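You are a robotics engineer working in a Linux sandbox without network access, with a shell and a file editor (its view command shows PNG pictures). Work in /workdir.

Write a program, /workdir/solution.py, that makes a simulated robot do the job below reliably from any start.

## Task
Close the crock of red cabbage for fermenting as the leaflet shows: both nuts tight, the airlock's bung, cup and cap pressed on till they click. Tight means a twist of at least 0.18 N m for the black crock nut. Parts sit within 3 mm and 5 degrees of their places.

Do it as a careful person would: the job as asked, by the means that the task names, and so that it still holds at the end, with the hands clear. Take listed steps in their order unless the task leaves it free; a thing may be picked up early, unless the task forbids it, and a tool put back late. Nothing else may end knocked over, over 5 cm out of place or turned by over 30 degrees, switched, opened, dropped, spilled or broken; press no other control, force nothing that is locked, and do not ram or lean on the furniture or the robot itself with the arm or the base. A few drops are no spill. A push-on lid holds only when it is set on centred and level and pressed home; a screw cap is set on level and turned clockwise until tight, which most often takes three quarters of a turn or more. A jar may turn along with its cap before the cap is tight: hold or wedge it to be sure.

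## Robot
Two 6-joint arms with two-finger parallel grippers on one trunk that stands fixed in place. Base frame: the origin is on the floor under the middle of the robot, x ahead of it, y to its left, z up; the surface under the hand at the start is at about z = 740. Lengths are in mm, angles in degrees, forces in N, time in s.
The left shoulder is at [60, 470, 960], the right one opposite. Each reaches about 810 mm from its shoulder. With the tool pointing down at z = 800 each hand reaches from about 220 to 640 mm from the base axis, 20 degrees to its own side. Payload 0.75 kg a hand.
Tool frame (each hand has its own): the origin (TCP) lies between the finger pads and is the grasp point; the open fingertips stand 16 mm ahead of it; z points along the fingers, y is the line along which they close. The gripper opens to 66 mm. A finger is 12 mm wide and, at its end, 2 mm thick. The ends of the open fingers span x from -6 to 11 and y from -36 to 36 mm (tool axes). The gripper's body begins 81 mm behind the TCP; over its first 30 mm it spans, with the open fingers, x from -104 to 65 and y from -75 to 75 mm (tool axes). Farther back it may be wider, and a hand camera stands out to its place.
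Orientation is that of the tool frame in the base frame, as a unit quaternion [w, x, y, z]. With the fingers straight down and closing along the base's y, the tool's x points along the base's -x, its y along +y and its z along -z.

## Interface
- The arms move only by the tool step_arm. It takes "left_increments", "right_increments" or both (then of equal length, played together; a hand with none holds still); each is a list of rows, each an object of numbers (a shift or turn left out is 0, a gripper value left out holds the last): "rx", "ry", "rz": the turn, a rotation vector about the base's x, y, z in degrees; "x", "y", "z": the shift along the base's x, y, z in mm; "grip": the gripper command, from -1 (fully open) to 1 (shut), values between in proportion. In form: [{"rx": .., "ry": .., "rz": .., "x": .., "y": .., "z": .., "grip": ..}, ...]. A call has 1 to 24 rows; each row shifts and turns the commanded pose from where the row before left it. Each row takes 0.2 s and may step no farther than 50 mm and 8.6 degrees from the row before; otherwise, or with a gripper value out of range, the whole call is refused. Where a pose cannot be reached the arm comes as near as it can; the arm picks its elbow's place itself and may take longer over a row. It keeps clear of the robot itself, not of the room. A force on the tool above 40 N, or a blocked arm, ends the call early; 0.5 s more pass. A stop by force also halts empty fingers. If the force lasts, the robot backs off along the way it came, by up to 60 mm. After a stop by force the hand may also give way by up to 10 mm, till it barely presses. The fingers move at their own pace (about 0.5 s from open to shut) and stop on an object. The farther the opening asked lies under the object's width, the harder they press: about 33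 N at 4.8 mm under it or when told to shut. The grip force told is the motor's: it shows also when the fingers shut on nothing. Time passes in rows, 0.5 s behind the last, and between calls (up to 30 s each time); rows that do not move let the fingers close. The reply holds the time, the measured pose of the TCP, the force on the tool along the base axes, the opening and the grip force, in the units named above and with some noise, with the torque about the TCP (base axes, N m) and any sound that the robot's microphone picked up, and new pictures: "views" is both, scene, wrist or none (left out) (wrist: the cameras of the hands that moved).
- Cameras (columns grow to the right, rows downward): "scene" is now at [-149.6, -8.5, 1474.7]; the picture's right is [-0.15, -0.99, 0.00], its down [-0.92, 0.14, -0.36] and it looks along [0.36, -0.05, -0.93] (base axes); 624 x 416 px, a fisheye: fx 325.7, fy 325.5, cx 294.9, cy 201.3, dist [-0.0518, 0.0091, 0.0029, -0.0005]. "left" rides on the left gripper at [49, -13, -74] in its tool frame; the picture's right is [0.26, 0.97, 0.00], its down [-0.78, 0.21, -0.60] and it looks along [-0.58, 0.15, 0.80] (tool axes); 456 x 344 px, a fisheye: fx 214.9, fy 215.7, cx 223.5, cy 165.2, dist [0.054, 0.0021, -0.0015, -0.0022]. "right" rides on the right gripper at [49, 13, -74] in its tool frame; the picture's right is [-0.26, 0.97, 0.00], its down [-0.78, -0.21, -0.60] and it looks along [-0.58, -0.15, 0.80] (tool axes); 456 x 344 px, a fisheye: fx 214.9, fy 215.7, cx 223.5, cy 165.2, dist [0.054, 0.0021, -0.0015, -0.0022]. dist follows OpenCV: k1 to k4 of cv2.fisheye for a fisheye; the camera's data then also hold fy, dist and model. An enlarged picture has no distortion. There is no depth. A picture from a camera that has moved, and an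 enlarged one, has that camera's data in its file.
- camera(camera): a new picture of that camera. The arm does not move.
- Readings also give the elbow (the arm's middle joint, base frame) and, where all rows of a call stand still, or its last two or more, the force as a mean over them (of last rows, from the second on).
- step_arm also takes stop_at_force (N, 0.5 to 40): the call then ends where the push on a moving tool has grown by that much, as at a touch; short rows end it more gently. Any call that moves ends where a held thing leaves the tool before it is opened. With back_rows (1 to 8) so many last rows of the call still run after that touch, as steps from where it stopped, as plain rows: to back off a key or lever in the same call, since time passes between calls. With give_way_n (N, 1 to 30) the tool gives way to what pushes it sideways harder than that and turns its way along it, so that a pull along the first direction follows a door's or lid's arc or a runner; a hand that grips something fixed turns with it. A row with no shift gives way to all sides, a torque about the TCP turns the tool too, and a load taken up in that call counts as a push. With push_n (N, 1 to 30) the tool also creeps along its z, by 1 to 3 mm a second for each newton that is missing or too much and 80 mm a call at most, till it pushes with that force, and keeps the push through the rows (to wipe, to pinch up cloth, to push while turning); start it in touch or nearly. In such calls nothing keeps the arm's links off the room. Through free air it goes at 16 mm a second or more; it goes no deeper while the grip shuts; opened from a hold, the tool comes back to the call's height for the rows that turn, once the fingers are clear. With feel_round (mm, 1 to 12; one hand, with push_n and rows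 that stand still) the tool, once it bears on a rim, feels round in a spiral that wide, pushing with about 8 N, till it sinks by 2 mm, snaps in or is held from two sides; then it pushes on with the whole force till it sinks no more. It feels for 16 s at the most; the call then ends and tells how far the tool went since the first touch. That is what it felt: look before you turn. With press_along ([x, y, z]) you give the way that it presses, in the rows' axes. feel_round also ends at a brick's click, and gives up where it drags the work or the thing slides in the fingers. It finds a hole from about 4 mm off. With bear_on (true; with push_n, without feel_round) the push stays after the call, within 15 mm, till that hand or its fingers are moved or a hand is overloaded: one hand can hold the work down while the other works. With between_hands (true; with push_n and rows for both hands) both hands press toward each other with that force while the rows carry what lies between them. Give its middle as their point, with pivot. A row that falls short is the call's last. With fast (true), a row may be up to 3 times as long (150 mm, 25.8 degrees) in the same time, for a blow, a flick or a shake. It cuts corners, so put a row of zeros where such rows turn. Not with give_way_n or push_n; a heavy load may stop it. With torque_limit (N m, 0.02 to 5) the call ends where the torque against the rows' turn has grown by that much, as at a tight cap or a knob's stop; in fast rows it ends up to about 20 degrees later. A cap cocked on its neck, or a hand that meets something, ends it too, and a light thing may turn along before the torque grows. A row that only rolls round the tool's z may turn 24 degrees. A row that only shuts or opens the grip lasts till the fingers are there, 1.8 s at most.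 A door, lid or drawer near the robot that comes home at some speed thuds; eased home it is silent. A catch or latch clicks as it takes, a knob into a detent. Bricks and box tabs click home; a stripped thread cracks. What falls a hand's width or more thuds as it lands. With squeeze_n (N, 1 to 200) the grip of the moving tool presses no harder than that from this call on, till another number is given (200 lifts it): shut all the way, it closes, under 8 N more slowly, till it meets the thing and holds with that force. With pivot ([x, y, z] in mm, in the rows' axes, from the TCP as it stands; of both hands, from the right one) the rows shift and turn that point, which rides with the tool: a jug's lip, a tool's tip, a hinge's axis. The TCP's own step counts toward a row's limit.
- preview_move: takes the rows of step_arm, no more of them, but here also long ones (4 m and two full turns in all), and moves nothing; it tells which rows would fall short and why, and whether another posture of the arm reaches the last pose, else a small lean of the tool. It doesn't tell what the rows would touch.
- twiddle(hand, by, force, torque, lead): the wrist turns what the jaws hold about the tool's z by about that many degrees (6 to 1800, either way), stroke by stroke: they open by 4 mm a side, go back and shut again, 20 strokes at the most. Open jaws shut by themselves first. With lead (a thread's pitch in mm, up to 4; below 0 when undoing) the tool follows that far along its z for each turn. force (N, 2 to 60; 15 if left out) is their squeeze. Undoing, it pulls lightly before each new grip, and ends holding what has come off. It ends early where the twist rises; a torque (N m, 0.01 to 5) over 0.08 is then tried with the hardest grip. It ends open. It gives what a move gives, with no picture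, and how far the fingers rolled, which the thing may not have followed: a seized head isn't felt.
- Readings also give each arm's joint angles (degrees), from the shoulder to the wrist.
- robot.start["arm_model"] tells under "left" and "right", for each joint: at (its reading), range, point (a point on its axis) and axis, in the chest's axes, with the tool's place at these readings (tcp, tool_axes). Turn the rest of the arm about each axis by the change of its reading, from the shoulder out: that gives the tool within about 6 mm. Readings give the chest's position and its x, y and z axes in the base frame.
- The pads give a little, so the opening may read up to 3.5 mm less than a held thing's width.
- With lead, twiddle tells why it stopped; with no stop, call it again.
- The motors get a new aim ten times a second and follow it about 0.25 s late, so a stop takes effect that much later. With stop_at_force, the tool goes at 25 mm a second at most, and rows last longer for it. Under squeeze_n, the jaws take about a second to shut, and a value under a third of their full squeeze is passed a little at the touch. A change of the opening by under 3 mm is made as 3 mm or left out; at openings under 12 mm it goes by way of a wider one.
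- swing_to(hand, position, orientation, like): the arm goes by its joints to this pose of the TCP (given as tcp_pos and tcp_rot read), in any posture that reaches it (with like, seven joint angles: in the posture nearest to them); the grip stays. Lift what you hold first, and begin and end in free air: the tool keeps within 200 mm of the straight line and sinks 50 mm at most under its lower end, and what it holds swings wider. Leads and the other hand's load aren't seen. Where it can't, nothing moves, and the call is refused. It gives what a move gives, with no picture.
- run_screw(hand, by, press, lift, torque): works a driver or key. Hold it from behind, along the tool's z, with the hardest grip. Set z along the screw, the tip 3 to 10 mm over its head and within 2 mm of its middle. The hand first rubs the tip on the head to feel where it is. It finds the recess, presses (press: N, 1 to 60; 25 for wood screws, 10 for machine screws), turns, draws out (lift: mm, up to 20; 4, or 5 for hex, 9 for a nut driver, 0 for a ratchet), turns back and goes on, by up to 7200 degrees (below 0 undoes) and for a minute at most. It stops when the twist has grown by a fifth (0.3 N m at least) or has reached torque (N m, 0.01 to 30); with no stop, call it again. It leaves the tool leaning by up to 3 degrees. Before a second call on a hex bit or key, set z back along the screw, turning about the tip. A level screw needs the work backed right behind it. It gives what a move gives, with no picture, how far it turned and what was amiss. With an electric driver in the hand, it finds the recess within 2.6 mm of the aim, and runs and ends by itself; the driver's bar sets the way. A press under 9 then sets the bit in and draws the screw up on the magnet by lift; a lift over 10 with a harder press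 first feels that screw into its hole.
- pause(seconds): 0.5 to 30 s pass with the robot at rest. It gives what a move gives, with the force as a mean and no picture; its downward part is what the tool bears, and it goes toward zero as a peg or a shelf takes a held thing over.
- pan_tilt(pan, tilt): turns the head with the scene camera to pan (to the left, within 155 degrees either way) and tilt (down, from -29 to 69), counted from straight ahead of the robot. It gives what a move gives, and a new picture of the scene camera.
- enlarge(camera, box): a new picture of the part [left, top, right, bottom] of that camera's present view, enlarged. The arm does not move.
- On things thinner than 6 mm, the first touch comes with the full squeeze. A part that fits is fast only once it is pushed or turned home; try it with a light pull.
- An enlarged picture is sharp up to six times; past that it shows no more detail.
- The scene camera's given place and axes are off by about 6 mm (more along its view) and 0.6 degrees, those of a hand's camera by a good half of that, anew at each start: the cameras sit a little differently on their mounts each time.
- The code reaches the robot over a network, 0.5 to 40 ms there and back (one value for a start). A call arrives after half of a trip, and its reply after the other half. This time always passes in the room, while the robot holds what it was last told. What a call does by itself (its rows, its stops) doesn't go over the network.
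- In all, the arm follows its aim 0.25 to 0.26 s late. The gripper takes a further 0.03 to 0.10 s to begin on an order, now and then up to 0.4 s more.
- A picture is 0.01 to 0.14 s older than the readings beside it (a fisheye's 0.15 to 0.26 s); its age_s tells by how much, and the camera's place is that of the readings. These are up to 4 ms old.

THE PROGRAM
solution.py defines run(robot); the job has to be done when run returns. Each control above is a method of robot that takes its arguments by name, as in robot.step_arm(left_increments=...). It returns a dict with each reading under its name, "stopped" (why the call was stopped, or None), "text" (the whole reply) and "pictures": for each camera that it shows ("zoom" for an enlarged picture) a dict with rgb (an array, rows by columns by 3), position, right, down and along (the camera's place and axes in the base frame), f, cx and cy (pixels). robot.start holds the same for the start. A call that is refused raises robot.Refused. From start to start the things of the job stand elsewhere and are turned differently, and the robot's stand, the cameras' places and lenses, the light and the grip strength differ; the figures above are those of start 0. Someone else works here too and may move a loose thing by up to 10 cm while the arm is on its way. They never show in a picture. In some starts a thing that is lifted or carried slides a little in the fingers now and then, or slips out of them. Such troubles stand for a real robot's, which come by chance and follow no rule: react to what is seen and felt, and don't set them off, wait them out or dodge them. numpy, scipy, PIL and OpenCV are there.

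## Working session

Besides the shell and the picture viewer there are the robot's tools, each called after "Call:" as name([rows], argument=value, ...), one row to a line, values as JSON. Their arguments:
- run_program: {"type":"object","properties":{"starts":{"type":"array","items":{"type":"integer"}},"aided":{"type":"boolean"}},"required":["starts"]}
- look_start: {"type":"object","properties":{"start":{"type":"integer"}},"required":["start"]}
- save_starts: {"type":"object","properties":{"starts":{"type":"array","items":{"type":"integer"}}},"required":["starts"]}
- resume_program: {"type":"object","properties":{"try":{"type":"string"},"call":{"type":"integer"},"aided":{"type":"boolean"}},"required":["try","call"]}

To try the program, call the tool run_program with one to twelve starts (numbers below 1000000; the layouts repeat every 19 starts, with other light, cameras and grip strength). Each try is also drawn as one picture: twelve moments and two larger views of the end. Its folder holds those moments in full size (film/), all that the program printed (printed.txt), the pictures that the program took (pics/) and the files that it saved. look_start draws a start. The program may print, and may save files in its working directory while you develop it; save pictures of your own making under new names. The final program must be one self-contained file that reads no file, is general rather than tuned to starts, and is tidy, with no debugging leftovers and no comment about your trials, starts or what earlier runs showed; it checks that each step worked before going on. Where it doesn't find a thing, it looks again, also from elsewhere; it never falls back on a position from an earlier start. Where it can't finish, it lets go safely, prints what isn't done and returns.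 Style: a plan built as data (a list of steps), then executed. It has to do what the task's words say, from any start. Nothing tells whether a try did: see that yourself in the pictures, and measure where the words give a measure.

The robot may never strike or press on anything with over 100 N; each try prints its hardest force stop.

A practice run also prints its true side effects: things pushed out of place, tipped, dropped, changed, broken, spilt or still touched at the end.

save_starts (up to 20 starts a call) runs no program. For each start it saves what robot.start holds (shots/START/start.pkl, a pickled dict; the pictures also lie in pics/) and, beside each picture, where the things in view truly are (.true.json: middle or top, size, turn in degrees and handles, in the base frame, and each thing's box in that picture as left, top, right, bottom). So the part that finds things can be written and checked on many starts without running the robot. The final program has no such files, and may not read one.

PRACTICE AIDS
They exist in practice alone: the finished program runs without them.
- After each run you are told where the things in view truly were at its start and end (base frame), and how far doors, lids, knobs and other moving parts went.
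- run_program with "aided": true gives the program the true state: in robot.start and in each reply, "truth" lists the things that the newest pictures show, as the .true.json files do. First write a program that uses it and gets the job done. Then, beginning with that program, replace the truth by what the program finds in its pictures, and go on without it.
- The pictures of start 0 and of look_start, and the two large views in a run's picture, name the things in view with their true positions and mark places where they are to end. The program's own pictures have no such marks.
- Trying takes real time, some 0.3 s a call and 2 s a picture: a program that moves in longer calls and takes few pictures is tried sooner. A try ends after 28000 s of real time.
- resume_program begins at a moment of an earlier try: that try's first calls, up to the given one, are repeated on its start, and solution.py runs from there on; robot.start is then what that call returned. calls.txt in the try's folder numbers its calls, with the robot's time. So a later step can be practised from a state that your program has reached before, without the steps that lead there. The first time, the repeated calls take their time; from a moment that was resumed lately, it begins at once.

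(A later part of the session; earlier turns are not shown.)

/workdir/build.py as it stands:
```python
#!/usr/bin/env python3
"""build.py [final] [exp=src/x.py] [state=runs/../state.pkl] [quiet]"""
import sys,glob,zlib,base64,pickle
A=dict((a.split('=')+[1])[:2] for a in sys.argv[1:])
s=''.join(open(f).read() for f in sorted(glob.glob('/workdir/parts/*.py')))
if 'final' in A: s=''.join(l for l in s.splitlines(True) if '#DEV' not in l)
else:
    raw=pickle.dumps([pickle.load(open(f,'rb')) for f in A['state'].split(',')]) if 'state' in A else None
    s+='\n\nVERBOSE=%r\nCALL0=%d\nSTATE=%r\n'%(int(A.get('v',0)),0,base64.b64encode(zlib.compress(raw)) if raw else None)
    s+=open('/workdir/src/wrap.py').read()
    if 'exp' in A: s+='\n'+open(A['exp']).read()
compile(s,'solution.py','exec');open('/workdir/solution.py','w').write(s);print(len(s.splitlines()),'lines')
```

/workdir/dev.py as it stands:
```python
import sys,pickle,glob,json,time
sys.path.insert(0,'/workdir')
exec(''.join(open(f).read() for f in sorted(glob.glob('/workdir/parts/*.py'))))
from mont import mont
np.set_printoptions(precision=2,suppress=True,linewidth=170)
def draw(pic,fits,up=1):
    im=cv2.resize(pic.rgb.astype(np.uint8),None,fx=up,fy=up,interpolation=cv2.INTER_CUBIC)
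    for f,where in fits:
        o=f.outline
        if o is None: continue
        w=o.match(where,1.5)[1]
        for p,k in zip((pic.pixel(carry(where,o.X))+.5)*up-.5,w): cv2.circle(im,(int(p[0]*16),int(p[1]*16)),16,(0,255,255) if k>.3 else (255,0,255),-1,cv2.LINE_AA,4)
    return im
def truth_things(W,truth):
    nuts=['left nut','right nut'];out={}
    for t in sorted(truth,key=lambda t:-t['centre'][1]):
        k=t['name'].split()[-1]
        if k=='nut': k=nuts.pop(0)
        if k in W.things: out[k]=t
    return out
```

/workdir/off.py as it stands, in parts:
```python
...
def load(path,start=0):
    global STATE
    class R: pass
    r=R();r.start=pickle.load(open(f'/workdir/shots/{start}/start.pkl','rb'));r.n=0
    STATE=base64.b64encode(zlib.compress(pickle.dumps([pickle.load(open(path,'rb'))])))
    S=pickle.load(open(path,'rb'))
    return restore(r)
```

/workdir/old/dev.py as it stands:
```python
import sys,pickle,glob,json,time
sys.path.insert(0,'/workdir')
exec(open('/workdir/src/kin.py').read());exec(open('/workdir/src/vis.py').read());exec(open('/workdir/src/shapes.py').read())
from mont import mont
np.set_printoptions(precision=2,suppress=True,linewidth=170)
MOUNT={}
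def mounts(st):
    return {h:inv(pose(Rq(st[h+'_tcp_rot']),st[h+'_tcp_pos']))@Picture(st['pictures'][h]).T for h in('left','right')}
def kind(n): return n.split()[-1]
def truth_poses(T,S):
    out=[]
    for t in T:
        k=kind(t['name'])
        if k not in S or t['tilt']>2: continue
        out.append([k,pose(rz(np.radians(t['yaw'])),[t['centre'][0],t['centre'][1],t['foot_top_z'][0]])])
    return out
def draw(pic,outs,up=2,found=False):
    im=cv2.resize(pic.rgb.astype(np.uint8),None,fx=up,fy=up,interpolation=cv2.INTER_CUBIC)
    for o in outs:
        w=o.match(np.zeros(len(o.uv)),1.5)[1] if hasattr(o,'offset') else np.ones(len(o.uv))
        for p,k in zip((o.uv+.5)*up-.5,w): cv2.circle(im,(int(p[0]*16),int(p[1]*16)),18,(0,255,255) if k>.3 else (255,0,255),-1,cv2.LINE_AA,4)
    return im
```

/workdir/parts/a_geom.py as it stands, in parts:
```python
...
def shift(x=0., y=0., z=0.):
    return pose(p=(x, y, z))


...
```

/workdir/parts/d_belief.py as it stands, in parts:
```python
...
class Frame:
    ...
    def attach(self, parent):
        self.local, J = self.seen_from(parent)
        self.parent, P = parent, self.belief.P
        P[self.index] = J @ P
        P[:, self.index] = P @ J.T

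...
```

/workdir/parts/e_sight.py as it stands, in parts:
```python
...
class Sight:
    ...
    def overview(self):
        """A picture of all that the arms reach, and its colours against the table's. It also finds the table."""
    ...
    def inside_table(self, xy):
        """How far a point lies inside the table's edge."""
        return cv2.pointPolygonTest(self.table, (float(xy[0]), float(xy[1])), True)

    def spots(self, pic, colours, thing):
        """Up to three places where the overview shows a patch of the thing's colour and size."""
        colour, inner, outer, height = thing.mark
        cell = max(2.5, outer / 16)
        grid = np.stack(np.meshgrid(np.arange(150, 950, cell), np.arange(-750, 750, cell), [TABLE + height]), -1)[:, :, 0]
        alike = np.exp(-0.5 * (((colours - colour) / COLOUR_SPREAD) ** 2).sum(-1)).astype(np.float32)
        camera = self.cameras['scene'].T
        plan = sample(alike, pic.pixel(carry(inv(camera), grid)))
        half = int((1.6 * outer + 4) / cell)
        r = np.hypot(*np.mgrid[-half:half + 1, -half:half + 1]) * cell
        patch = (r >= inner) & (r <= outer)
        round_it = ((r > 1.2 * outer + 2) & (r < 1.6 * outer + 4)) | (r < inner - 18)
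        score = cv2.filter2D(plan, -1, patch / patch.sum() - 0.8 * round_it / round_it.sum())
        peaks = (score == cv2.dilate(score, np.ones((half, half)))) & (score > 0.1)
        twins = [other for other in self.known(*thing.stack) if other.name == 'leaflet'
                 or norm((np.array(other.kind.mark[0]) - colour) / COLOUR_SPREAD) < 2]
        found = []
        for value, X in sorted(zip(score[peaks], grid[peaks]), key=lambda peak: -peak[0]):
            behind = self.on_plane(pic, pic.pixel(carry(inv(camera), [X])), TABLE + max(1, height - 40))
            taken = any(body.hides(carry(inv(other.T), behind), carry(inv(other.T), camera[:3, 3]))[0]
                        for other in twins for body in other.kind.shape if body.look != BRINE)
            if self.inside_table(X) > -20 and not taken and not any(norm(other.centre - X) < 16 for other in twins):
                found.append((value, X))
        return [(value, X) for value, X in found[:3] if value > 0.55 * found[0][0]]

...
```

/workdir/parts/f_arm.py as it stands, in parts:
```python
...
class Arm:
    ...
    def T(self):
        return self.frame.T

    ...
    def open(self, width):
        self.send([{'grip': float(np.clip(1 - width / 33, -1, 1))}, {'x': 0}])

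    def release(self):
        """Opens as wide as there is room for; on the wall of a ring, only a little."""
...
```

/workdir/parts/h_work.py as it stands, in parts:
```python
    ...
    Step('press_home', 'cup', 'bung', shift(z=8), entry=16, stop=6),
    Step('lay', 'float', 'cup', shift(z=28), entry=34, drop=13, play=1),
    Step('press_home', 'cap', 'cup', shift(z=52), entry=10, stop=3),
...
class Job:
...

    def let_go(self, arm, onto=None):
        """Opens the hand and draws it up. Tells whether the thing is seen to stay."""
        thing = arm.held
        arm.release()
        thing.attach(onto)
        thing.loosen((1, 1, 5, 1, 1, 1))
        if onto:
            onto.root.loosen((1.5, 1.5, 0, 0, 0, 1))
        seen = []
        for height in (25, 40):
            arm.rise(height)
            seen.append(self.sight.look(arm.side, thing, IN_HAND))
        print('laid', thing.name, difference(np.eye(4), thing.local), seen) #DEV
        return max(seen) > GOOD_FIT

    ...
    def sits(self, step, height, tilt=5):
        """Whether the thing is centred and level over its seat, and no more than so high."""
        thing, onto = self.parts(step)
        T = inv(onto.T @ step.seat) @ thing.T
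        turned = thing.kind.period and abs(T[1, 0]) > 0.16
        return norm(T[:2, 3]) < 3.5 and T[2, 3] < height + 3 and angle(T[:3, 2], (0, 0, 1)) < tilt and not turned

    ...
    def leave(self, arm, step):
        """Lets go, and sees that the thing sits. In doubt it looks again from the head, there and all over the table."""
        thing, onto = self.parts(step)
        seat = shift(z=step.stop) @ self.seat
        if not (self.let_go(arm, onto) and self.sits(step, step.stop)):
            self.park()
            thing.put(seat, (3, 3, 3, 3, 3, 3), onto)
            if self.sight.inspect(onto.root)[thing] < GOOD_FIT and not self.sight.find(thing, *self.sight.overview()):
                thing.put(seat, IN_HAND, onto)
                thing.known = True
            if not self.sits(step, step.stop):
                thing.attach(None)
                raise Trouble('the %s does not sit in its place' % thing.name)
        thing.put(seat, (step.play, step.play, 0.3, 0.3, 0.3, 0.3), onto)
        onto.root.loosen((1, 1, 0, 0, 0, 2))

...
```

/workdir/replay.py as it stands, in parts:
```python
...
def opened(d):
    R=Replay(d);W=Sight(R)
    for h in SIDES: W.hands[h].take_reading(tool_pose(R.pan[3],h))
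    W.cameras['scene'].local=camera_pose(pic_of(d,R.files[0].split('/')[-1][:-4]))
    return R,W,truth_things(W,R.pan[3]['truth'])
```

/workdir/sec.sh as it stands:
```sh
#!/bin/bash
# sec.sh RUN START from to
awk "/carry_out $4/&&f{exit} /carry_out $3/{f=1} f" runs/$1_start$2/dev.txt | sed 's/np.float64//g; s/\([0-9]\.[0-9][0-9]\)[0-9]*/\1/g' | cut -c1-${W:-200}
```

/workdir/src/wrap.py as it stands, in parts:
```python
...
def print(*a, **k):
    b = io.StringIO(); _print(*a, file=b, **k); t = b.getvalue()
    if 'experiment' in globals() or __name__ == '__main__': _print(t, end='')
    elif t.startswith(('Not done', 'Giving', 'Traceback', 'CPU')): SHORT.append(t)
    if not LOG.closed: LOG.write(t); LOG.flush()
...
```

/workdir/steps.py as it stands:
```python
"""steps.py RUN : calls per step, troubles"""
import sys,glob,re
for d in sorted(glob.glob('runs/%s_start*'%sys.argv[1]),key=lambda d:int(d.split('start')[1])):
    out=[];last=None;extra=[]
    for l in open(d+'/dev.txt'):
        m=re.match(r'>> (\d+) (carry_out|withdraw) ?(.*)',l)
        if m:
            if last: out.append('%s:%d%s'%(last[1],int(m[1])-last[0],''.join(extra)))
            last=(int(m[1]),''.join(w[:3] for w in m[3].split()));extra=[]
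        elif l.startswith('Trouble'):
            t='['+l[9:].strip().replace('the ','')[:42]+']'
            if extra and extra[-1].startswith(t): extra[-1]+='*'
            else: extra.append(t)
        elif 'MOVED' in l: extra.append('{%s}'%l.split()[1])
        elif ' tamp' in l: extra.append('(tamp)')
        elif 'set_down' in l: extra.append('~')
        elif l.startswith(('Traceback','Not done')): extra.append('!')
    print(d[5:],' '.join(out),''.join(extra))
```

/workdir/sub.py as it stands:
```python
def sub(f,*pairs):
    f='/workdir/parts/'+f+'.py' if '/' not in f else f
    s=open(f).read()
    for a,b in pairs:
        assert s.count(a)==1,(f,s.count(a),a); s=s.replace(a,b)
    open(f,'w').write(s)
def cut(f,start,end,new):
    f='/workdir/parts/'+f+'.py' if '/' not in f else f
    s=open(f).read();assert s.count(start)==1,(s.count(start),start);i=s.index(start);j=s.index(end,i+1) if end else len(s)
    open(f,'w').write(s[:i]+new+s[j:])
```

```bash
cd /workdir && grep -n -A22 "leave right float" runs/039_start18/dev.txt | sed 's/np.float64//g' | cut -c1-220 | head -40; W=170 ./sec.sh 039 5 'press' 'weight' | grep -v "vs truth: crock" | head -90
```

```text
563:>> 1400 leave right float
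564-   v1403 right flo:0.10
565-laid float [  -0.36    0.98   39.84    0.69   -0.41 -150.05] [(0.09614570327131491), (0.25380137021493016)]
566-   v1405 right flo:0.25
567-   v1409 scene CRO:0.66(0.6,0.1) cro:0.63(0.6,0.1) pre:0.00 wei:0.00 gas:0.86(4.6,0.0) lid:0.77(0.3,0.0) lef:0.81(1.0,0.1) rig:0.73(0.2,0.1) bun:0.66(1.0,0.1) cup:0.50(1.9,0.0) flo:0.23
568-   vs truth: float [163, -366, -169] t90/1 @[518.0, 4.0, 920.0] [901.0, 940.0]; cup [1, -5, 0] t1/1 @[518.0, 4.0, 904.0] [873.0, 936.0]
569-Trouble: the float does not sit in its place
570->> 1413 recover 
571->> 1415 survey 
572-   v1416 scene lea:0.82(4.6,0.0) CRO:0.64(1.7,0.0) cap:0.87(1.1,0.0) flo:0.71(2.2,0.2) hol:0.78(1.0,0.0)
573-   v1417 scene CRO:0.67(0.6,0.0) cro:0.63(0.6,0.1) pre:0.00 wei:0.00 gas:0.86(4.2,0.0) lid:0.77(0.2,0.0) lef:0.82(1.0,0.1) rig:0.73(0.2,0.1) bun:0.66(1.0,0.1) cup:0.49(1.8,0.0)
574-   vs truth: crock [1, -5, 0] t0/0; press [1, -5, 0] t0/0; weight [2, -6, 0] t0/0; gasket [0, -6, 1] t1/0; lid [2, -4, 0] t0/0; float [164, -366, -169] t90/1; nut [2, -4, -1] t0/0; nut [0, -5, 1] t0/0; bung [1, -4, 0
575->> 1417 pick right float
576-   v1422 right flo:0.04
577-Trouble: the float is not where it was
578->> 1422 recover 
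579->> 1425 survey 
580-   v1429 scene lea:0.82(4.5,0.0) CRO:0.64(1.7,0.0) cap:0.87(1.1,0.0) hol:0.77(0.9,0.0)
581-   v1433 scene CRO:0.67(0.6,0.0) cro:0.63(0.5,0.1) pre:0.00 wei:0.00 gas:0.86(4.1,0.0) lid:0.77(0.2,0.0) lef:0.81(0.9,0.1) rig:0.73(0.1,0.1) bun:0.66(1.1,0.1) cup:0.49(1.7,0.0)
582-   vs truth: crock [1, -5, 0] t0/0; press [1, -5, 0] t0/0; weight [2, -5, 0] t0/0; gasket [0, -5, 1] t1/0; lid [2, -4, 0] t0/0; float [164, -366, -169] t90/1; nut [2, -4, -1] t0/0; nut [0, -5, 0] t0/0; bung [2, -4, 0
583->> 1433 pick right float
584-   v1438 right flo:0.03
585-Trouble: the float is not where it was
>> 67 carry_out press
>> 67 survey 
   v0068 scene lea:0.76(8.8,0.1) cro:0.76(1.1,0.1) lid:0.72(1.7,0.0) pre:0.88(0.4,0.0) gas:0.83(1.6,0.0) wei:0.78(0.6,0.0) cap:0.83(2.1,0.0) bun:0.52(2.2,0.1) lef:0.82(1.
   v0069 scene cro:0.70(0.3,0.0) cro:0.70(0.3,0.0)
>> 69 pick left press
   v0074 left pre:0.91(2.3,0.4)
   v0077 left pre:0.85(0.4,0.1)
   v0082 left pre:0.80(0.4,0.1)
gripped press 16.6 32.9
   v0091 left pre:0.82(1.4,0.2)
   vs truth: press [-3, 1, 1] t1/0 @[391.0, 232.0, 801.0] [780.0, 823.0]
>> 95 check left press
offset [-0.15  2.61 88.66  0.19 -0.72 -0.22]
   v0096 scene pre:0.83(1.0,0.2) cro:0.74(1.7,0.0)
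   v0097 left pre:0.53(0.9,1.1)
   v0098 left cro:0.60(0.7,0.1)
>> 99 check left press
offset [ 1.02 -2.19 72.9  -0.58 -0.5   0.21]
   v0100 scene pre:0.89(1.2,0.1) cro:0.73(1.6,0.0)
   v0101 left pre:0.63(0.4,0.6)
   v0102 left cro:0.74(0.2,0.2)
>> 110 check left press
offset [ 0.56  1.24 58.43 -0.04 -0.02  0.12]
   v0111 scene pre:0.92(0.4,0.0) cro:0.73(0.4,0.0)
   v0112 left pre:0.63(0.3,0.3)
   v0113 left cro:0.67(0.4,0.1)
>> 146 check left press
offset [ 1.87 -2.68  3.41 -0.59 -0.5  -0.29]
   v0147 scene pre:0.00 cro:0.67(0.1,0.0)
   v0148 left pre:0.72(0.8,0.4)
   v0149 left cro:0.54(0.4,0.3)
>> 151 check left press
offset [-2.08  0.85 96.93 -0.67 -0.31 -0.3 ]
   v0152 scene pre:0.74(1.1,0.2) cro:0.74(1.1,0.0)
   v0153 left pre:0.53(0.7,0.5)
   v0154 left cro:0.74(0.8,0.2)
>> 155 check left press
offset [ 3.27 -2.03 85.46 -0.9  -0.96  0.15]
   v0156 scene pre:0.79(1.0,0.2) cro:0.74(1.5,0.0)
   v0157 left pre:0.58(0.5,0.4)
   v0158 left cro:0.69(0.5,0.2)
>> 168 check left press
offset [-0.07  0.77 58.95  0.03  0.31  0.22]
   v0169 scene pre:0.90(1.0,0.2) cro:0.73(0.3,0.0)
   v0170 left pre:0.62(0.5,0.4)
   v0171 left cro:0.62(0.5,0.2)
>> 201 check left press
offset [ 2.81 -3.5   7.28 -0.84 -0.83 -0.18]
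   v0202 scene pre:0.00 cro:0.67(0.2,0.0)
   v0203 left pre:0.52(0.6,0.3)
   v0204 left cro:0.58(0.3,0.2)
>> 206 check left press
offset [-0.27  1.4  95.39 -0.37 -0.21  0.19]
   v0207 scene pre:0.71(1.8,0.3) cro:0.74(0.8,0.0)
   v0208 left pre:0.42
   v0209 left cro:0.72(0.5,0.1)
>> 210 check left press
offset [ 1.09 -0.97 83.2  -0.66 -0.58  0.01]
   v0211 scene pre:0.75(2.7,0.3) cro:0.73(1.4,0.0)
   v0212 left pre:0.44(0.8,0.7)
   v0213 left cro:0.67(0.3,0.2)
>> 220 check left press
offset [-1.34  1.52 58.18  0.27  0.37  0.03]
   v0221 scene pre:0.86(4.3,0.4) cro:0.74(0.1,0.0)
   v0222 left pre:0.49(0.8,0.8)
   v0223 left cro:0.62(0.5,0.2)
>> 260 check left press
offset [ 0.93 -2.08  0.76 -0.78 -0.8  -0.22]
   v0261 scene pre:0.00 cro:0.69(0.2,0.0)
   v0262 left pre:0.60(1.0,0.5)
   v0263 left cro:0.57(0.5,0.3)
>> 263 leave left press
   v0266 left pre:0.92(2.5,1.1)
laid press [  -2.09   -0.54   55.98   -0.05   -0.29 -175.09] [(0.91), (0.88)]
   v0268 left pre:0.89(1.4,0.1)
```

```bash
cd /workdir && cat > tmp/l4.py <<'EOF'
from replay import *
seen=set()
for d in sorted(glob.glob('runs/03[5789]_*'))[::-1]:
    n=int(d.split('start')[1])
    if n in seen: continue
    seen.add(n)
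    R,W,TT=opened(d);pic,col=W.overview()
    print(n,sorted((round(W.inside_table(t['centre'])),k) for k,t in TT.items())[:2], round(W.inside_table((681,-366))) if n==18 else '')
EOF
./py tmp/l4.py
```

```text
8 [(33, 'float'), (35, 'cap')] 
5 [(49, 'cap'), (56, 'bung')] 
23 [(44, 'float'), (62, 'cap')] 
18 [(39, 'cup'), (41, 'press')] -22
17 [(37, 'left nut'), (77, 'cap')] 
16 [(5, 'float'), (36, 'left nut')] 
15 [(25, 'cap'), (30, 'right nut')] 
14 [(39, 'float'), (42, 'bung')] 
13 [(32, 'left nut'), (37, 'float')] 
11 [(28, 'float'), (52, 'left nut')] 
9 [(22, 'cap'), (45, 'left nut')] 
7 [(22, 'left nut'), (71, 'cap')] 
6 [(39, 'right nut'), (56, 'cap')] 
4 [(18, 'float'), (36, 'cap')] 
3 [(49, 'cup'), (51, 'left nut')] 
2 [(42, 'left nut'), (45, 'cap')] 
1 [(32, 'left nut'), (59, 'cup')] 
12 [(58, 'cap'), (65, 'bung')] 
10 [(19, 'cup'), (37, 'left nut')] 
0 [(32, 'float'), (40, 'cap')] 
```

```bash
cd /workdir && cat > tmp/e1.py <<'EOF'
from sub import *
sub('e_sight',("self.inside_table(X) > -20","self.inside_table(X) > -6"))
sub('h_work',("""    def let_go(self, arm, onto=None):
        \"\"\"Opens the hand and draws it up. Tells whether the thing is seen to stay.\"\"\"
        thing = arm.held
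        arm.release()
        thing.attach(onto)
""","""    def let_go(self, arm, onto=None, drop=0):
        \"\"\"Opens the hand and draws it up. Tells whether the thing is seen to stay.\"\"\"
        thing = arm.held
        arm.release()
        thing.attach(onto)
        thing.local = shift(z=-0.8 * drop) @ thing.local
"""),("if not (self.let_go(arm, onto) and self.sits(step, step.stop)):","if not (self.let_go(arm, onto, step.drop) and self.sits(step, step.stop)):"),
("shift(z=28), entry=34, drop=13, play=1)","shift(z=29), entry=33, drop=12, play=1)"))
EOF
./py tmp/e1.py && python3 build.py v=1
```

```text
1962 lines
```

Call:
run_program(starts=[13,18,1000,1003,1004,1007,1008,1012,1013,1016,1018,1019], aided=true)

```text
start 13: the program ran to its end; ended at 1585 s after 1341 calls; force stops 0; side effects: none; picture: runs/041_start13/film.png
truly, at the start (base frame, mm): red cabbage crock middle [474.0, 141.0, 806.0], turned -93.0 degrees; cabbage press middle [344.0, 382.0, 761.0], turned -90.0 degrees; crock weight middle [335.0, 254.0, 752.0], turned -83.0 degrees; crock gasket middle [504.0, 355.0, 744.0], turned 94.0 degrees; crock lid middle [502.0, -134.0, 754.0], turned 0.0 degrees; airlock float middle [276.0, -72.0, 759.0], turned 37.0 degrees; black crock nut middle [338.0, 163.0, 749.0], turned -70.0 degrees; black crock nut middle [269.0, 257.0, 749.0], turned 63.0 degrees; airlock bung middle [348.0, 110.0, 752.0], turned -93.0 degrees; airlock cup middle [324.0, 11.0, 776.0], turned -91.0 degrees; airlock cap middle [316.0, -154.0, 750.0], turned -6.0 degrees; airlock holder middle [324.0, 11.0, 750.0], turned -91.0 degrees; fermenting crock leaflet middle [685.0, 123.0, 943.0], turned -92.0 degrees
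truly, at the end (base frame, mm): red cabbage crock middle [473.0, 142.0, 806.0], turned -94.0 degrees; cabbage press middle [472.0, 142.0, 816.0], turned -99.0 degrees; crock weight middle [471.0, 142.0, 812.0], turned -12.0 degrees; crock gasket middle [471.0, 141.0, 844.0], turned 82.0 degrees; crock lid middle [473.0, 142.0, 863.0], turned 86.0 degrees; airlock float middle [475.0, 141.0, 920.0], turned 73.0 degrees; black crock nut middle [479.0, 236.0, 868.0], turned -79.0 degrees; black crock nut middle [466.0, 47.0, 868.0], turned 150.0 degrees; airlock bung middle [473.0, 142.0, 877.0], turned -85.0 degrees; airlock cup middle [473.0, 142.0, 904.0], turned -65.0 degrees; airlock cap middle [473.0, 142.0, 936.0], turned 31.0 degrees
truly, parts that move: light switch rocker turns from -7 (shut) to 7 (open) degrees: 7 at the start, 7 to 7 on the way, 7 at the end
CPU 138 s

start 18: the program ran to its end; ended at 1714 s after 1472 calls; force stops 0; side effects: none; picture: runs/041_start18/film.png
truly, at the start (base frame, mm): red cabbage crock middle [522.0, 6.0, 806.0], turned -89.0 degrees; cabbage press middle [368.0, 311.0, 761.0], turned 119.0 degrees; crock weight middle [327.0, 156.0, 752.0], turned 173.0 degrees; crock gasket middle [558.0, 252.0, 744.0], turned -90.0 degrees; crock lid middle [547.0, -226.0, 754.0], turned 2.0 degrees; airlock float middle [391.0, -197.0, 759.0], turned -87.0 degrees; black crock nut middle [359.0, 90.0, 749.0], turned 173.0 degrees; black crock nut middle [325.0, 17.0, 749.0], turned -82.0 degrees; airlock bung middle [400.0, -42.0, 752.0], turned 111.0 degrees; airlock cup middle [318.0, -56.0, 760.0], turned -143.0 degrees; airlock cap middle [342.0, -270.0, 750.0], turned 166.0 degrees; airlock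 holder middle [360.0, -125.0, 750.0], turned -90.0 degrees; fermenting crock leaflet middle [732.0, 17.0, 943.0], turned -88.0 degrees; light switch rocker middle [834.0, -200.0, 1193.0], turned to 7.0 degrees (shut -7.0, open 7.0)
truly, at the end (base frame, mm): red cabbage crock middle [519.0, 6.0, 806.0], turned -92.0 degrees; cabbage press middle [519.0, 5.0, 816.0], turned 30.0 degrees; crock weight middle [518.0, 6.0, 812.0], turned -124.0 degrees; crock gasket middle [518.0, 7.0, 844.0], turned -160.0 degrees; crock lid middle [518.0, 8.0, 863.0], turned 88.0 degrees; airlock float middle [514.0, 10.0, 921.0], turned -164.0 degrees; black crock nut middle [515.0, -89.0, 868.0], turned -179.0 degrees; black crock nut middle [522.0, 101.0, 868.0], turned -153.0 degrees; airlock bung middle [518.0, 8.0, 878.0], turned 89.0 degrees; airlock cup middle [516.0, 9.0, 905.0], turned -93.0 degrees; airlock cap middle [515.0, 9.0, 936.0], turned -101.0 degrees
truly, parts that move: light switch rocker turns from -7 (shut) to 7 (open) degrees: 7 at the start, 7 to 7 on the way, 7 at the end
CPU 139 s

start 1000: the program ran to its end; ended at 2202 s after 1847 calls; force stops 0; side effects: none; picture: runs/041_start1000/film.png
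truly, at the start (base frame, mm): red cabbage crock middle [575.0, -30.0, 806.0], turned -90.0 degrees; cabbage press middle [429.0, 231.0, 761.0], turned -47.0 degrees; crock weight middle [406.0, 80.0, 752.0], turned -99.0 degrees; crock gasket middle [608.0, 202.0, 744.0], turned -90.0 degrees; crock lid middle [598.0, -247.0, 754.0], turned -9.0 degrees; airlock float middle [428.0, -75.0, 759.0], turned 51.0 degrees; black crock nut middle [497.0, 106.0, 749.0], turned -3.0 degrees; black crock nut middle [429.0, 5.0, 749.0], turned 139.0 degrees; airlock bung middle [372.0, -98.0, 752.0], turned -177.0 degrees; airlock cup middle [404.0, -162.0, 776.0], turned -85.0 degrees; airlock cap middle [431.0, -320.0, 750.0], turned 27.0 degrees; airlock holder middle [404.0, -162.0, 750.0], turned -85.0 degrees; fermenting crock leaflet middle [766.0, -35.0, 943.0], turned -90.0 degrees
truly, at the end (base frame, mm): red cabbage crock middle [575.0, -33.0, 806.0], turned -90.0 degrees; cabbage press middle [575.0, -33.0, 816.0], turned -87.0 degrees; crock weight middle [575.0, -34.0, 812.0], turned -79.0 degrees; crock gasket middle [575.0, -32.0, 844.0], turned -71.0 degrees; crock lid middle [575.0, -32.0, 863.0], turned -90.0 degrees; airlock float middle [575.0, -34.0, 920.0], turned 109.0 degrees; black crock nut middle [575.0, 62.0, 868.0], turned -154.0 degrees; black crock nut middle [574.0, -128.0, 868.0], turned 52.0 degrees; airlock bung middle [575.0, -32.0, 877.0], turned -123.0 degrees; airlock cup middle [574.0, -33.0, 904.0], turned -171.0 degrees; airlock cap middle [574.0, -33.0, 936.0], turned 133.0 degrees
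truly, parts that move: light switch rocker turns from -7 (shut) to 7 (open) degrees: 7 at the start, 7 to 7 on the way, 7 at the end
CPU 230 s

start 1003: the program ran to its end; ended at 2215 s after 2079 calls; force stops 0; side effects: none; picture: runs/041_start1003/film.png
truly, at the start (base frame, mm): red cabbage crock middle [508.0, 39.0, 806.0], turned 103.0 degrees; cabbage press middle [372.0, 269.0, 761.0], turned -85.0 degrees; crock weight middle [356.0, 141.0, 752.0], turned 97.0 degrees; crock gasket middle [550.0, 256.0, 744.0], turned -92.0 degrees; crock lid middle [512.0, -208.0, 754.0], turned -1.0 degrees; airlock float middle [307.0, -63.0, 759.0], turned -28.0 degrees; black crock nut middle [370.0, 58.0, 749.0], turned 89.0 degrees; black crock nut middle [305.0, 45.0, 749.0], turned 86.0 degrees; airlock bung middle [371.0, -48.0, 752.0], turned 25.0 degrees; airlock cup middle [343.0, -166.0, 760.0], turned 45.0 degrees; airlock cap middle [348.0, -300.0, 750.0], turned -116.0 degrees; airlock holder middle [360.0, -122.0, 750.0], turned -89.0 degrees; fermenting crock leaflet middle [729.0, 20.0, 943.0], turned -90.0 degrees
truly, at the end (base frame, mm): red cabbage crock middle [510.0, 30.0, 806.0], turned 102.0 degrees; cabbage press middle [513.0, 29.0, 816.0], turned -145.0 degrees; crock weight middle [512.0, 30.0, 812.0], turned 51.0 degrees; crock gasket middle [510.0, 31.0, 844.0], turned -84.0 degrees; crock lid middle [509.0, 31.0, 863.0], turned 102.0 degrees; airlock float middle [510.0, 32.0, 920.0], turned 21.0 degrees; black crock nut middle [489.0, 123.0, 868.0], turned -37.0 degrees; black crock nut middle [530.0, -62.0, 868.0], turned 122.0 degrees; airlock bung middle [509.0, 31.0, 877.0], turned 11.0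 degrees; airlock cup middle [509.0, 31.0, 904.0], turned -132.0 degrees; airlock cap middle [508.0, 31.0, 936.0], turned 172.0 degrees
truly, parts that move: light switch rocker turns from -7 (shut) to 7 (open) degrees: 7 at the start, 7 to 7 on the way, 7 at the end
CPU 194 s

start 1004: the program ran to its end; ended at 1632 s after 1413 calls; force stops 0; side effects: none; picture: runs/041_start1004/film.png
truly, at the start (base frame, mm): red cabbage crock middle [483.0, 53.0, 806.0], turned -91.0 degrees; cabbage press middle [346.0, 326.0, 761.0], turned -2.0 degrees; crock weight middle [331.0, 199.0, 752.0], turned -101.0 degrees; crock gasket middle [508.0, 302.0, 744.0], turned -90.0 degrees; crock lid middle [497.0, -149.0, 754.0], turned 0.0 degrees; airlock float middle [433.0, -274.0, 759.0], turned 102.0 degrees; black crock nut middle [324.0, -1.0, 749.0], turned 157.0 degrees; black crock nut middle [265.0, 18.0, 749.0], turned 171.0 degrees; airlock bung middle [327.0, -137.0, 752.0], turned -90.0 degrees; airlock cup middle [311.0, 98.0, 760.0], turned -84.0 degrees; airlock cap middle [297.0, -199.0, 750.0], turned -101.0 degrees; airlock holder middle [310.0, -75.0, 750.0], turned -90.0 degrees; fermenting crock leaflet middle [694.0, 76.0, 943.0], turned -89.0 degrees
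truly, at the end (base frame, mm): red cabbage crock middle [485.0, 55.0, 806.0], turned -88.0 degrees; cabbage press middle [486.0, 54.0, 816.0], turned -85.0 degrees; crock weight middle [485.0, 54.0, 812.0], turned -154.0 degrees; crock gasket middle [485.0, 55.0, 844.0], turned -43.0 degrees; crock lid middle [486.0, 56.0, 863.0], turned -88.0 degrees; airlock float middle [433.0, -274.0, 759.0], turned 102.0 degrees; black crock nut middle [483.0, 150.0, 868.0], turned 73.0 degrees; black crock nut middle [488.0, -40.0, 868.0], turned 113.0 degrees; airlock bung middle [486.0, 56.0, 877.0], turned -48.0 degrees; airlock cup middle [485.0, 57.0, 904.0], turned 179.0 degrees; airlock cap middle [297.0, -199.0, 750.0], turned -101.0 degrees
truly, parts that move: light switch rocker turns from -7 (shut) to 7 (open) degrees: 7 at the start, 7 to 7 on the way, 7 at the end
Giving up: too many tries
Not done: lay the float
Not done: press home the cap
CPU 148 s

start 1007: the program ran to its end; ended at 1735 s after 1361 calls; force stops 0; side effects: kraut float is still touched; picture: runs/041_start1007/film.png
truly, at the start (base frame, mm): red cabbage crock middle [521.0, 12.0, 806.0], turned -88.0 degrees; cabbage press middle [389.0, 269.0, 761.0], turned 71.0 degrees; crock weight middle [375.0, 140.0, 752.0], turned 174.0 degrees; crock gasket middle [558.0, 252.0, 744.0], turned -90.0 degrees; crock lid middle [566.0, -229.0, 754.0], turned 4.0 degrees; airlock float middle [303.0, -204.0, 759.0], turned 47.0 degrees; black crock nut middle [372.0, 35.0, 749.0], turned -126.0 degrees; black crock nut middle [336.0, -29.0, 749.0], turned 49.0 degrees; airlock bung middle [400.0, -36.0, 752.0], turned 125.0 degrees; airlock cup middle [317.0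, -104.0, 760.0], turned -44.0 degrees; airlock cap middle [342.0, -296.0, 750.0], turned 82.0 degrees; airlock holder middle [360.0, -125.0, 750.0], turned -90.0 degrees; fermenting crock leaflet middle [748.0, 29.0, 943.0], turned -91.0 degrees
truly, at the end (base frame, mm): red cabbage crock middle [520.0, 12.0, 806.0], turned -88.0 degrees; cabbage press middle [519.0, 13.0, 816.0], turned -5.0 degrees; crock weight middle [519.0, 12.0, 812.0], turned 136.0 degrees; crock gasket middle [519.0, 12.0, 844.0], turned -47.0 degrees; crock lid middle [520.0, 13.0, 863.0], turned 92.0 degrees; airlock float middle [179.0, -361.0, 1089.0], turned 179.0 degrees; black crock nut middle [517.0, 107.0, 868.0], turned 147.0 degrees; black crock nut middle [523.0, -83.0, 868.0], turned 1.0 degrees; airlock bung middle [519.0, 13.0, 877.0], turned 125.0 degrees; airlock cup middle [518.0, 13.0, 905.0], turned -127.0 degrees; airlock cap middle [342.0, -296.0, 750.0], turned 82.0 degrees
truly, parts that move: light switch rocker turns from -7 (shut) to 7 (open) degrees: 7 at the start, 7 to 7 on the way, 7 at the end
Giving up: too many tries
Not done: take the hands clear
Not done: lay the float
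Not done: press home the cap
CPU 128 s

start 1008: the program ran to its end; ended at 1812 s after 1460 calls; force stops 0; side effects: none; picture: runs/041_start1008/film.png
truly, at the start (base frame, mm): red cabbage crock middle [528.0, 43.0, 806.0], turned -96.0 degrees; cabbage press middle [394.0, 275.0, 761.0], turned -85.0 degrees; crock weight middle [377.0, 144.0, 752.0], turned -22.0 degrees; crock gasket middle [558.0, 252.0, 744.0], turned -90.0 degrees; crock lid middle [543.0, -192.0, 754.0], turned -5.0 degrees; airlock float middle [335.0, -1.0, 759.0], turned 63.0 degrees; black crock nut middle [362.0, 71.0, 749.0], turned -161.0 degrees; black crock nut middle [308.0, 103.0, 749.0], turned -103.0 degrees; airlock bung middle [372.0, -65.0, 752.0], turned 36.0 degrees; airlock cup middle [335.0, -210.0, 760.0], turned -102.0 degrees; airlock cap middle [345.0, -258.0, 750.0], turned 72.0 degrees; airlock holder middle [331.0, -133.0, 750.0], turned -93.0 degrees; fermenting crock leaflet middle [739.0, 24.0, 943.0], turned -90.0 degrees
truly, at the end (base frame, mm): red cabbage crock middle [528.0, 40.0, 806.0], turned -98.0 degrees; cabbage press middle [527.0, 38.0, 816.0], turned -168.0 degrees; crock weight middle [527.0, 40.0, 812.0], turned 31.0 degrees; crock gasket middle [527.0, 41.0, 844.0], turned -67.0 degrees; crock lid middle [527.0, 41.0, 863.0], turned 82.0 degrees; airlock float middle [526.0, 40.0, 920.0], turned 45.0 degrees; black crock nut middle [541.0, 134.0, 868.0], turned 113.0 degrees; black crock nut middle [515.0, -54.0, 868.0], turned -129.0 degrees; airlock bung middle [527.0, 41.0, 877.0], turned 67.0 degrees; airlock cup middle [526.0, 40.0, 904.0], turned -26.0 degrees; airlock cap middle [525.0,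 40.0, 936.0], turned -5.0 degrees
truly, parts that move: light switch rocker turns from -7 (shut) to 7 (open) degrees: 7 at the start, 7 to 7 on the way, 7 at the end
CPU 134 s

start 1012: the program ran to its end; ended at 2078 s after 1731 calls; force stops 0; side effects: none; picture: runs/041_start1012/film.png
truly, at the start (base frame, mm): red cabbage crock middle [532.0, -47.0, 806.0], turned -88.0 degrees; cabbage press middle [392.0, 229.0, 761.0], turned 176.0 degrees; crock weight middle [369.0, 104.0, 752.0], turned -6.0 degrees; crock gasket middle [558.0, 202.0, 744.0], turned -90.0 degrees; crock lid middle [555.0, -276.0, 754.0], turned -3.0 degrees; airlock float middle [411.0, -259.0, 759.0], turned 10.0 degrees; black crock nut middle [383.0, -27.0, 749.0], turned -167.0 degrees; black crock nut middle [445.0, 127.0, 749.0], turned -118.0 degrees; airlock bung middle [322.0, 0.0, 752.0], turned 175.0 degrees; airlock cup middle [329.0, -192.0, 764.0], turned -120.0 degrees; airlock cap middle [345.0, -329.0, 750.0], turned -44.0 degrees; airlock holder middle [371.0, -180.0, 750.0], turned -74.0 degrees
truly, at the end (base frame, mm): red cabbage crock middle [535.0, -56.0, 806.0], turned -81.0 degrees; cabbage press middle [535.0, -55.0, 816.0], turned 130.0 degrees; crock weight middle [534.0, -56.0, 812.0], turned -29.0 degrees; crock gasket middle [534.0, -56.0, 844.0], turned -56.0 degrees; crock lid middle [535.0, -55.0, 863.0], turned 98.0 degrees; airlock float middle [537.0, -55.0, 920.0], turned -52.0 degrees; black crock nut middle [549.0, -149.0, 868.0], turned 89.0 degrees; black crock nut middle [521.0, 38.0, 868.0], turned -178.0 degrees; airlock bung middle [535.0, -55.0, 877.0], turned 101.0 degrees; airlock cup middle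 [535.0, -55.0, 904.0], turned 154.0 degrees; airlock cap middle [536.0, -55.0, 936.0], turned 113.0 degrees
truly, parts that move: light switch rocker turns from -7 (shut) to 7 (open) degrees: 7 at the start, 7 to 7 on the way, 7 at the end
CPU 209 s

start 1013: the program ran to its end; ended at 728 s after 602 calls; force stops 10, the hardest at 44 N; side effects: kraut lid is still touched; picture: runs/041_start1013/film.png
truly, at the start (base frame, mm): red cabbage crock middle [473.0, 79.0, 806.0], turned -92.0 degrees; cabbage press middle [342.0, 331.0, 761.0], turned -88.0 degrees; crock weight middle [329.0, 195.0, 752.0], turned -45.0 degrees; crock gasket middle [519.0, 290.0, 744.0], turned -95.0 degrees; crock lid middle [497.0, -151.0, 754.0], turned -7.0 degrees; airlock float middle [349.0, -213.0, 759.0], turned -175.0 degrees; black crock nut middle [340.0, 115.0, 749.0], turned -4.0 degrees; black crock nut middle [265.0, -9.0, 749.0], turned 102.0 degrees; airlock bung middle [330.0, 30.0, 752.0], turned -169.0 degrees; airlock cup middle [315.0, -145.0, 776.0], turned -67.0 degrees; airlock cap middle [282.0, -221.0, 750.0], turned 83.0 degrees; airlock holder middle [315.0, -145.0, 750.0], turned -67.0 degrees; fermenting crock leaflet middle [678.0, 77.0, 943.0], turned -89.0 degrees
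truly, at the end (base frame, mm): red cabbage crock middle [471.0, 83.0, 806.0], turned -95.0 degrees; cabbage press middle [472.0, 82.0, 816.0], turned -53.0 degrees; crock weight middle [471.0, 82.0, 812.0], turned -20.0 degrees; crock gasket middle [471.0, 84.0, 844.0], turned -70.0 degrees; crock lid middle [499.0, -150.0, 805.0], turned -5.0 degrees; airlock float middle [349.0, -213.0, 759.0], turned -175.0 degrees; black crock nut middle [340.0, 115.0, 749.0], turned -4.0 degrees; black crock nut middle [265.0, -9.0, 749.0], turned 102.0 degrees; airlock bung middle [330.0, 30.0, 752.0], turned -169.0 degrees; airlock cup middle [315.0, -145.0, 776.0], turned -67.0 degrees; airlock cap middle [282.0, -221.0, 750.0], turned 83.0 degrees; airlock holder middle [315.0, -145.0, 750.0], turned -67.0 degrees; fermenting crock leaflet middle [704.0, -20.0, 943.0], turned -90.0 degrees
truly, parts that move: light switch rocker turns from -7 (shut) to 7 (open) degrees: 7 at the start, 7 to 7 on the way, 7 at the end
Giving up: too many tries
Not done: take the hands clear
Not done: lay the lid
Not done: screw on the left nut
Not done: screw on the right nut
Not done: tighten the left nut
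Not done: tighten the right nut
Not done: tighten the left nut
Not done: press home the bung
Not done: press home the cup
Not done: lay the float
Not done: press home the cap
CPU 93 s

start 1016: the program ran to its end; ended at 1574 s after 1302 calls; force stops 0; side effects: none; picture: runs/041_start1016/film.png
truly, at the start (base frame, mm): red cabbage crock middle [469.0, 182.0, 806.0], turned 82.0 degrees; cabbage press middle [326.0, 436.0, 761.0], turned 176.0 degrees; crock weight middle [301.0, 319.0, 752.0], turned 2.0 degrees; crock gasket middle [495.0, 413.0, 744.0], turned -93.0 degrees; crock lid middle [490.0, -68.0, 754.0], turned -5.0 degrees; airlock float middle [280.0, -91.0, 759.0], turned -55.0 degrees; black crock nut middle [276.0, 117.0, 749.0], turned -105.0 degrees; black crock nut middle [303.0, -38.0, 749.0], turned -93.0 degrees; airlock bung middle [337.0, 128.0, 752.0], turned -60.0 degrees; airlock cup middle [298.0, 217.0, 760.0], turned 120.0 degrees; airlock cap middle [318.0, -148.0, 750.0], turned 97.0 degrees; airlock holder middle [310.0, 25.0, 750.0], turned -90.0 degrees; fermenting crock leaflet middle [687.0, 177.0, 943.0], turned -92.0 degrees
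truly, at the end (base frame, mm): red cabbage crock middle [468.0, 183.0, 806.0], turned 83.0 degrees; cabbage press middle [468.0, 183.0, 816.0], turned 169.0 degrees; crock weight middle [467.0, 183.0, 812.0], turned 15.0 degrees; crock gasket middle [468.0, 184.0, 844.0], turned -121.0 degrees; crock lid middle [467.0, 183.0, 863.0], turned -98.0 degrees; airlock float middle [468.0, 182.0, 920.0], turned 8.0 degrees; black crock nut middle [456.0, 89.0, 868.0], turned 13.0 degrees; black crock nut middle [480.0, 278.0, 868.0], turned 159.0 degrees; airlock bung middle [467.0, 183.0, 877.0], turned -82.0 degrees; airlock cup middle [467.0, 183.0, 904.0], turned -146.0 degrees; airlock cap middle [466.0, 183.0, 936.0], turned 115.0 degrees
truly, parts that move: light switch rocker turns from -7 (shut) to 7 (open) degrees: 7 at the start, 7 to 7 on the way, 7 at the end
CPU 122 s

start 1018: the program ran to its end; ended at 2016 s after 1637 calls; force stops 1, the hardest at 40 N; side effects: none; picture: runs/041_start1018/film.png
truly, at the start (base frame, mm): red cabbage crock middle [529.0, -25.0, 806.0], turned -95.0 degrees; cabbage press middle [369.0, 197.0, 761.0], turned 56.0 degrees; crock weight middle [375.0, 73.0, 752.0], turned -92.0 degrees; crock gasket middle [561.0, 204.0, 744.0], turned -92.0 degrees; crock lid middle [542.0, -273.0, 754.0], turned -5.0 degrees; airlock float middle [312.0, -174.0, 759.0], turned -60.0 degrees; black crock nut middle [383.0, -210.0, 749.0], turned -94.0 degrees; black crock nut middle [336.0, 4.0, 749.0], turned 122.0 degrees; airlock bung middle [369.0, -65.0, 752.0], turned 177.0 degrees; airlock cup middle [373.0, -147.0, 776.0], turned -76.0 degrees; airlock cap middle [378.0, -310.0, 750.0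], turned 12.0 degrees; airlock holder middle [373.0, -147.0, 750.0], turned -76.0 degrees; fermenting crock leaflet middle [729.0, -30.0, 943.0], turned -90.0 degrees
truly, at the end (base frame, mm): red cabbage crock middle [522.0, -33.0, 806.0], turned -97.0 degrees; cabbage press middle [524.0, -35.0, 816.0], turned -37.0 degrees; crock weight middle [524.0, -35.0, 812.0], turned -119.0 degrees; crock gasket middle [521.0, -33.0, 844.0], turned -34.0 degrees; crock lid middle [522.0, -32.0, 863.0], turned 83.0 degrees; airlock float middle [526.0, -34.0, 921.0], turned -134.0 degrees; black crock nut middle [533.0, 61.0, 868.0], turned 100.0 degrees; black crock nut middle [510.0, -128.0, 868.0], turned 115.0 degrees; airlock bung middle [522.0, -32.0, 878.0], turned -151.0 degrees; airlock cup middle [523.0, -33.0, 905.0], turned -144.0 degrees; airlock cap middle [525.0, -34.0, 937.0], turned -110.0 degrees
truly, parts that move: light switch rocker turns from -7 (shut) to 7 (open) degrees: 7 at the start, 7 to 7 on the way, 7 at the end
CPU 186 s

start 1019: the program ran to its end; ended at 2208 s after 1749 calls; force stops 0; side effects: none; picture: runs/041_start1019/film.png
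truly, at the start (base frame, mm): red cabbage crock middle [575.0, -30.0, 806.0], turned -90.0 degrees; cabbage press middle [429.0, 231.0, 761.0], turned -47.0 degrees; crock weight middle [406.0, 80.0, 752.0], turned -99.0 degrees; crock gasket middle [608.0, 202.0, 744.0], turned -90.0 degrees; crock lid middle [598.0, -247.0, 754.0], turned -9.0 degrees; airlock float middle [428.0, -75.0, 759.0], turned 51.0 degrees; black crock nut middle [497.0, 106.0, 749.0], turned -3.0 degrees; black crock nut middle [429.0, 5.0, 749.0], turned 139.0 degrees; airlock bung middle [372.0, -98.0, 752.0], turned -177.0 degrees; airlock cup middle [404.0, -162.0, 776.0], turned -85.0 degrees; airlock cap middle [431.0, -320.0, 750.0], turned 27.0 degrees; airlock holder middle [404.0, -162.0, 750.0], turned -85.0 degrees; fermenting crock leaflet middle [766.0, -35.0, 943.0], turned -90.0 degrees
truly, at the end (base frame, mm): red cabbage crock middle [571.0, -31.0, 806.0], turned -88.0 degrees; cabbage press middle [570.0, -31.0, 816.0], turned -104.0 degrees; crock weight middle [571.0, -30.0, 812.0], turned -71.0 degrees; crock gasket middle [571.0, -30.0, 844.0], turned -74.0 degrees; crock lid middle [571.0, -31.0, 863.0], turned -88.0 degrees; airlock float middle [568.0, -35.0, 921.0], turned 116.0 degrees; black crock nut middle [568.0, 64.0, 868.0], turned 144.0 degrees; black crock nut middle [575.0, -126.0, 868.0], turned 121.0 degrees; airlock bung middle [570.0, -32.0, 878.0], turned -117.0 degrees; airlock cup middle [569.0, -33.0, 905.0], turned -152.0 degrees; airlock cap middle [568.0, -34.0, 936.0], turned 120.0 degrees
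truly, parts that move: light switch rocker turns from -7 (shut) to 7 (open) degrees: 7 at the start, 7 to 7 on the way, 7 at the end
CPU 241 s
```

```bash
cd /workdir; python3 steps.py 041; cat > tmp/fin.py <<'EOF'
import pickle,glob,sys
for d in sorted(glob.glob('runs/%s_start*'%sys.argv[1]),key=lambda d:int(d.split('start')[1])):
    L=pickle.load(open(d+'/log.pkl','rb'));T={}
    for l in L:
        for t in l[3].get('truth') or []: T[t['name'].split()[-1]]=t
    print(d[5:],' '.join('%s t%.1f'%(k,T[k]['tilt']) for k in('lid','bung','cup','float','cap')))
print(T['float'])
EOF
python3 tmp/fin.py 041
```

```text
041_start13 pre:91 wei:70 gas:55 lid:71 lefnut:165 rignut:266 lefnut:122 rignut:94 lefnut:24 bun:77 cup:80 flo:75 cap:79 
041_start18 pre:89 wei:75 gas:61 lid:75 lefnut:211 rignut:254 lefnut:154 rignut:112 lefnut:28 bun:86 cup:79 flo:76 cap:96{float}(tamp) 
041_start1000 pre:222{weight}{weight}~{weight}{weight}{weight}{weight}{weight}{weight}~ wei:73 gas:92[left arm was stopped: stopped in row 8 (le] lid:71 lefnut:325 rignut:275 lefnut:236 rignut:127 lefnut:26 bun:86 cup:97 flo:72 cap:69 
041_start1003 pre:81 wei:83 gas:61 lid:75 lefnut:161 rignut:889[right nut does not go into its place]*~[right nut does not go into its place] lefnut:149 rignut:127 lefnut:23 bun:81 cup:123~ flo:76 cap:76 
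041_start1004 pre:81 wei:71 gas:72[gasket is not where it was] lid:193 lefnut:158 rignut:316 lefnut:130 rignut:94 lefnut:27 bun:77 cup:87 flo:36[float is not found]****** !!
041_start1007 pre:83 wei:77 gas:68 lid:76 lefnut:186 rignut:243 lefnut:190 rignut:93 lefnut:21 bun:76 cup:82{holder} flo:72[right hand falls short by 55 mm][swing_to is refused: it found no way there]~[swing_to is refused: it found no way there]*~[swing_to is refused: it found no way there]*~[swing_to is refused: it found no way there] :2~[swing_to is refused: it found no way there] :3~[swing_to is refused: it found no way there]~[swing_to is refused: it found no way there] :3~[swing_to is refused: it found no way there]~[swing_to is refused: it found no way there] ~[swing_to is refused: it found no way there]~[swing_to is refused: it found no way there]!!!
041_start1008 pre:79 wei:70 gas:56 lid:70 lefnut:174 rignut:298 lefnut:171 rignut:132 lefnut:22 bun:79 cup:87 flo:73 cap:76 
041_start1012 pre:163{weight}~{weight}{weight}{weight}{weight}{weight}~ wei:78 gas:56 lid:81 lefnut:261[left nut is not where it was] rignut:259 lefnut:199 rignut:83 lefnut:24 bun:181[bung has not clicked]{crock}{press}{weight}{gasket}{lid} cup:83 flo:68 cap:121 
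041_start1013 pre:89 wei:71 gas:66{leaflet} lid:248{leaflet}{crock}{press}{weight}{gasket}[lid does not go into its place][with this hold on lid, its place is out of]~{leaflet}[right arm was stopped: stopped in row 3 (r][with this hold on lid, its place is out of]~[right arm was stopped: stopped in row 3 (r][with this hold on lid, its place is out of]~[right arm was stopped: stopped in row 3 (r] :12~[right arm was stopped: stopped in row 3 (r] :18~[right arm was stopped: stopped in row 20 (]~[right arm was stopped: stopped in row 3 (r] :17~[right arm was stopped: stopped in row 13 (]~[right arm was stopped: stopped in row 3 (r] ~[right arm was stopped: stopped in row 3 (r]~[right arm was stopped: stopped in row 21 (]!!!!!!!!!!!
041_start1016 pre:81 wei:84 gas:63 lid:67 lefnut:164 rignut:235 lefnut:123 rignut:85 lefnut:24 bun:80 cup:78 flo:67 cap:80 
041_start1018 pre:80 wei:75 gas:58 lid:70 lefnut:240~ rignut:245 lefnut:204 rignut:85 lefnut:26 bun:253[bung has not clicked]{crock}{press}{weight}{gasket}{lid}[bung has not clicked]{crock}{press}{weight}{gasket}{lid} cup:81 flo:69 cap:77{float} 
041_start1019 pre:227{weight}~{weight}{weight}{weight}{weight}{weight}{weight}{weight}{weight}~[press is not where it was]~ wei:70 gas:56 lid:70{leaflet} lefnut:253 rignut:248 lefnut:243 rignut:174 lefnut:25 bun:82 cup:81 flo:72 cap:73 
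041_start13 lid t0.0 bung t0.0 cup t0.0 float t0.0 cap t0.0
041_start18 lid t0.0 bung t3.0 cup t3.0 float t3.0 cap t3.0
041_start1000 lid t0.0 bung t1.0 cup t1.0 float t1.0 cap t1.0
041_start1003 lid t0.0 bung t0.0 cup t0.0 float t0.0 cap t0.0
041_start1004 lid t0.0 bung t1.0 cup t1.0 float t0.0 cap t0.0
041_start1007 lid t0.0 bung t2.0 cup t2.0 float t50.0 cap t0.0
041_start1008 lid t0.0 bung t2.0 cup t2.0 float t2.0 cap t2.0
041_start1012 lid t0.0 bung t0.0 cup t0.0 float t0.0 cap t0.0
041_start1013 lid t17.0 bung t0.0 cup t0.0 float t0.0 cap t0.0
041_start1016 lid t0.0 bung t1.0 cup t1.0 float t1.0 cap t1.0
041_start1018 lid t0.0 bung t3.0 cup t3.0 float t3.0 cap t3.0
041_start1019 lid t0.0 bung t3.0 cup t3.0 float t3.0 cap t3.0
{'name': 'airlock float', 'centre': [568.0, -35.0, 921.0], 'size': [22.0, 22.0, 38.0], 'yaw': 116.0, 'tilt': 3, 'foot_top_z': [901.0, 941.0]}
```

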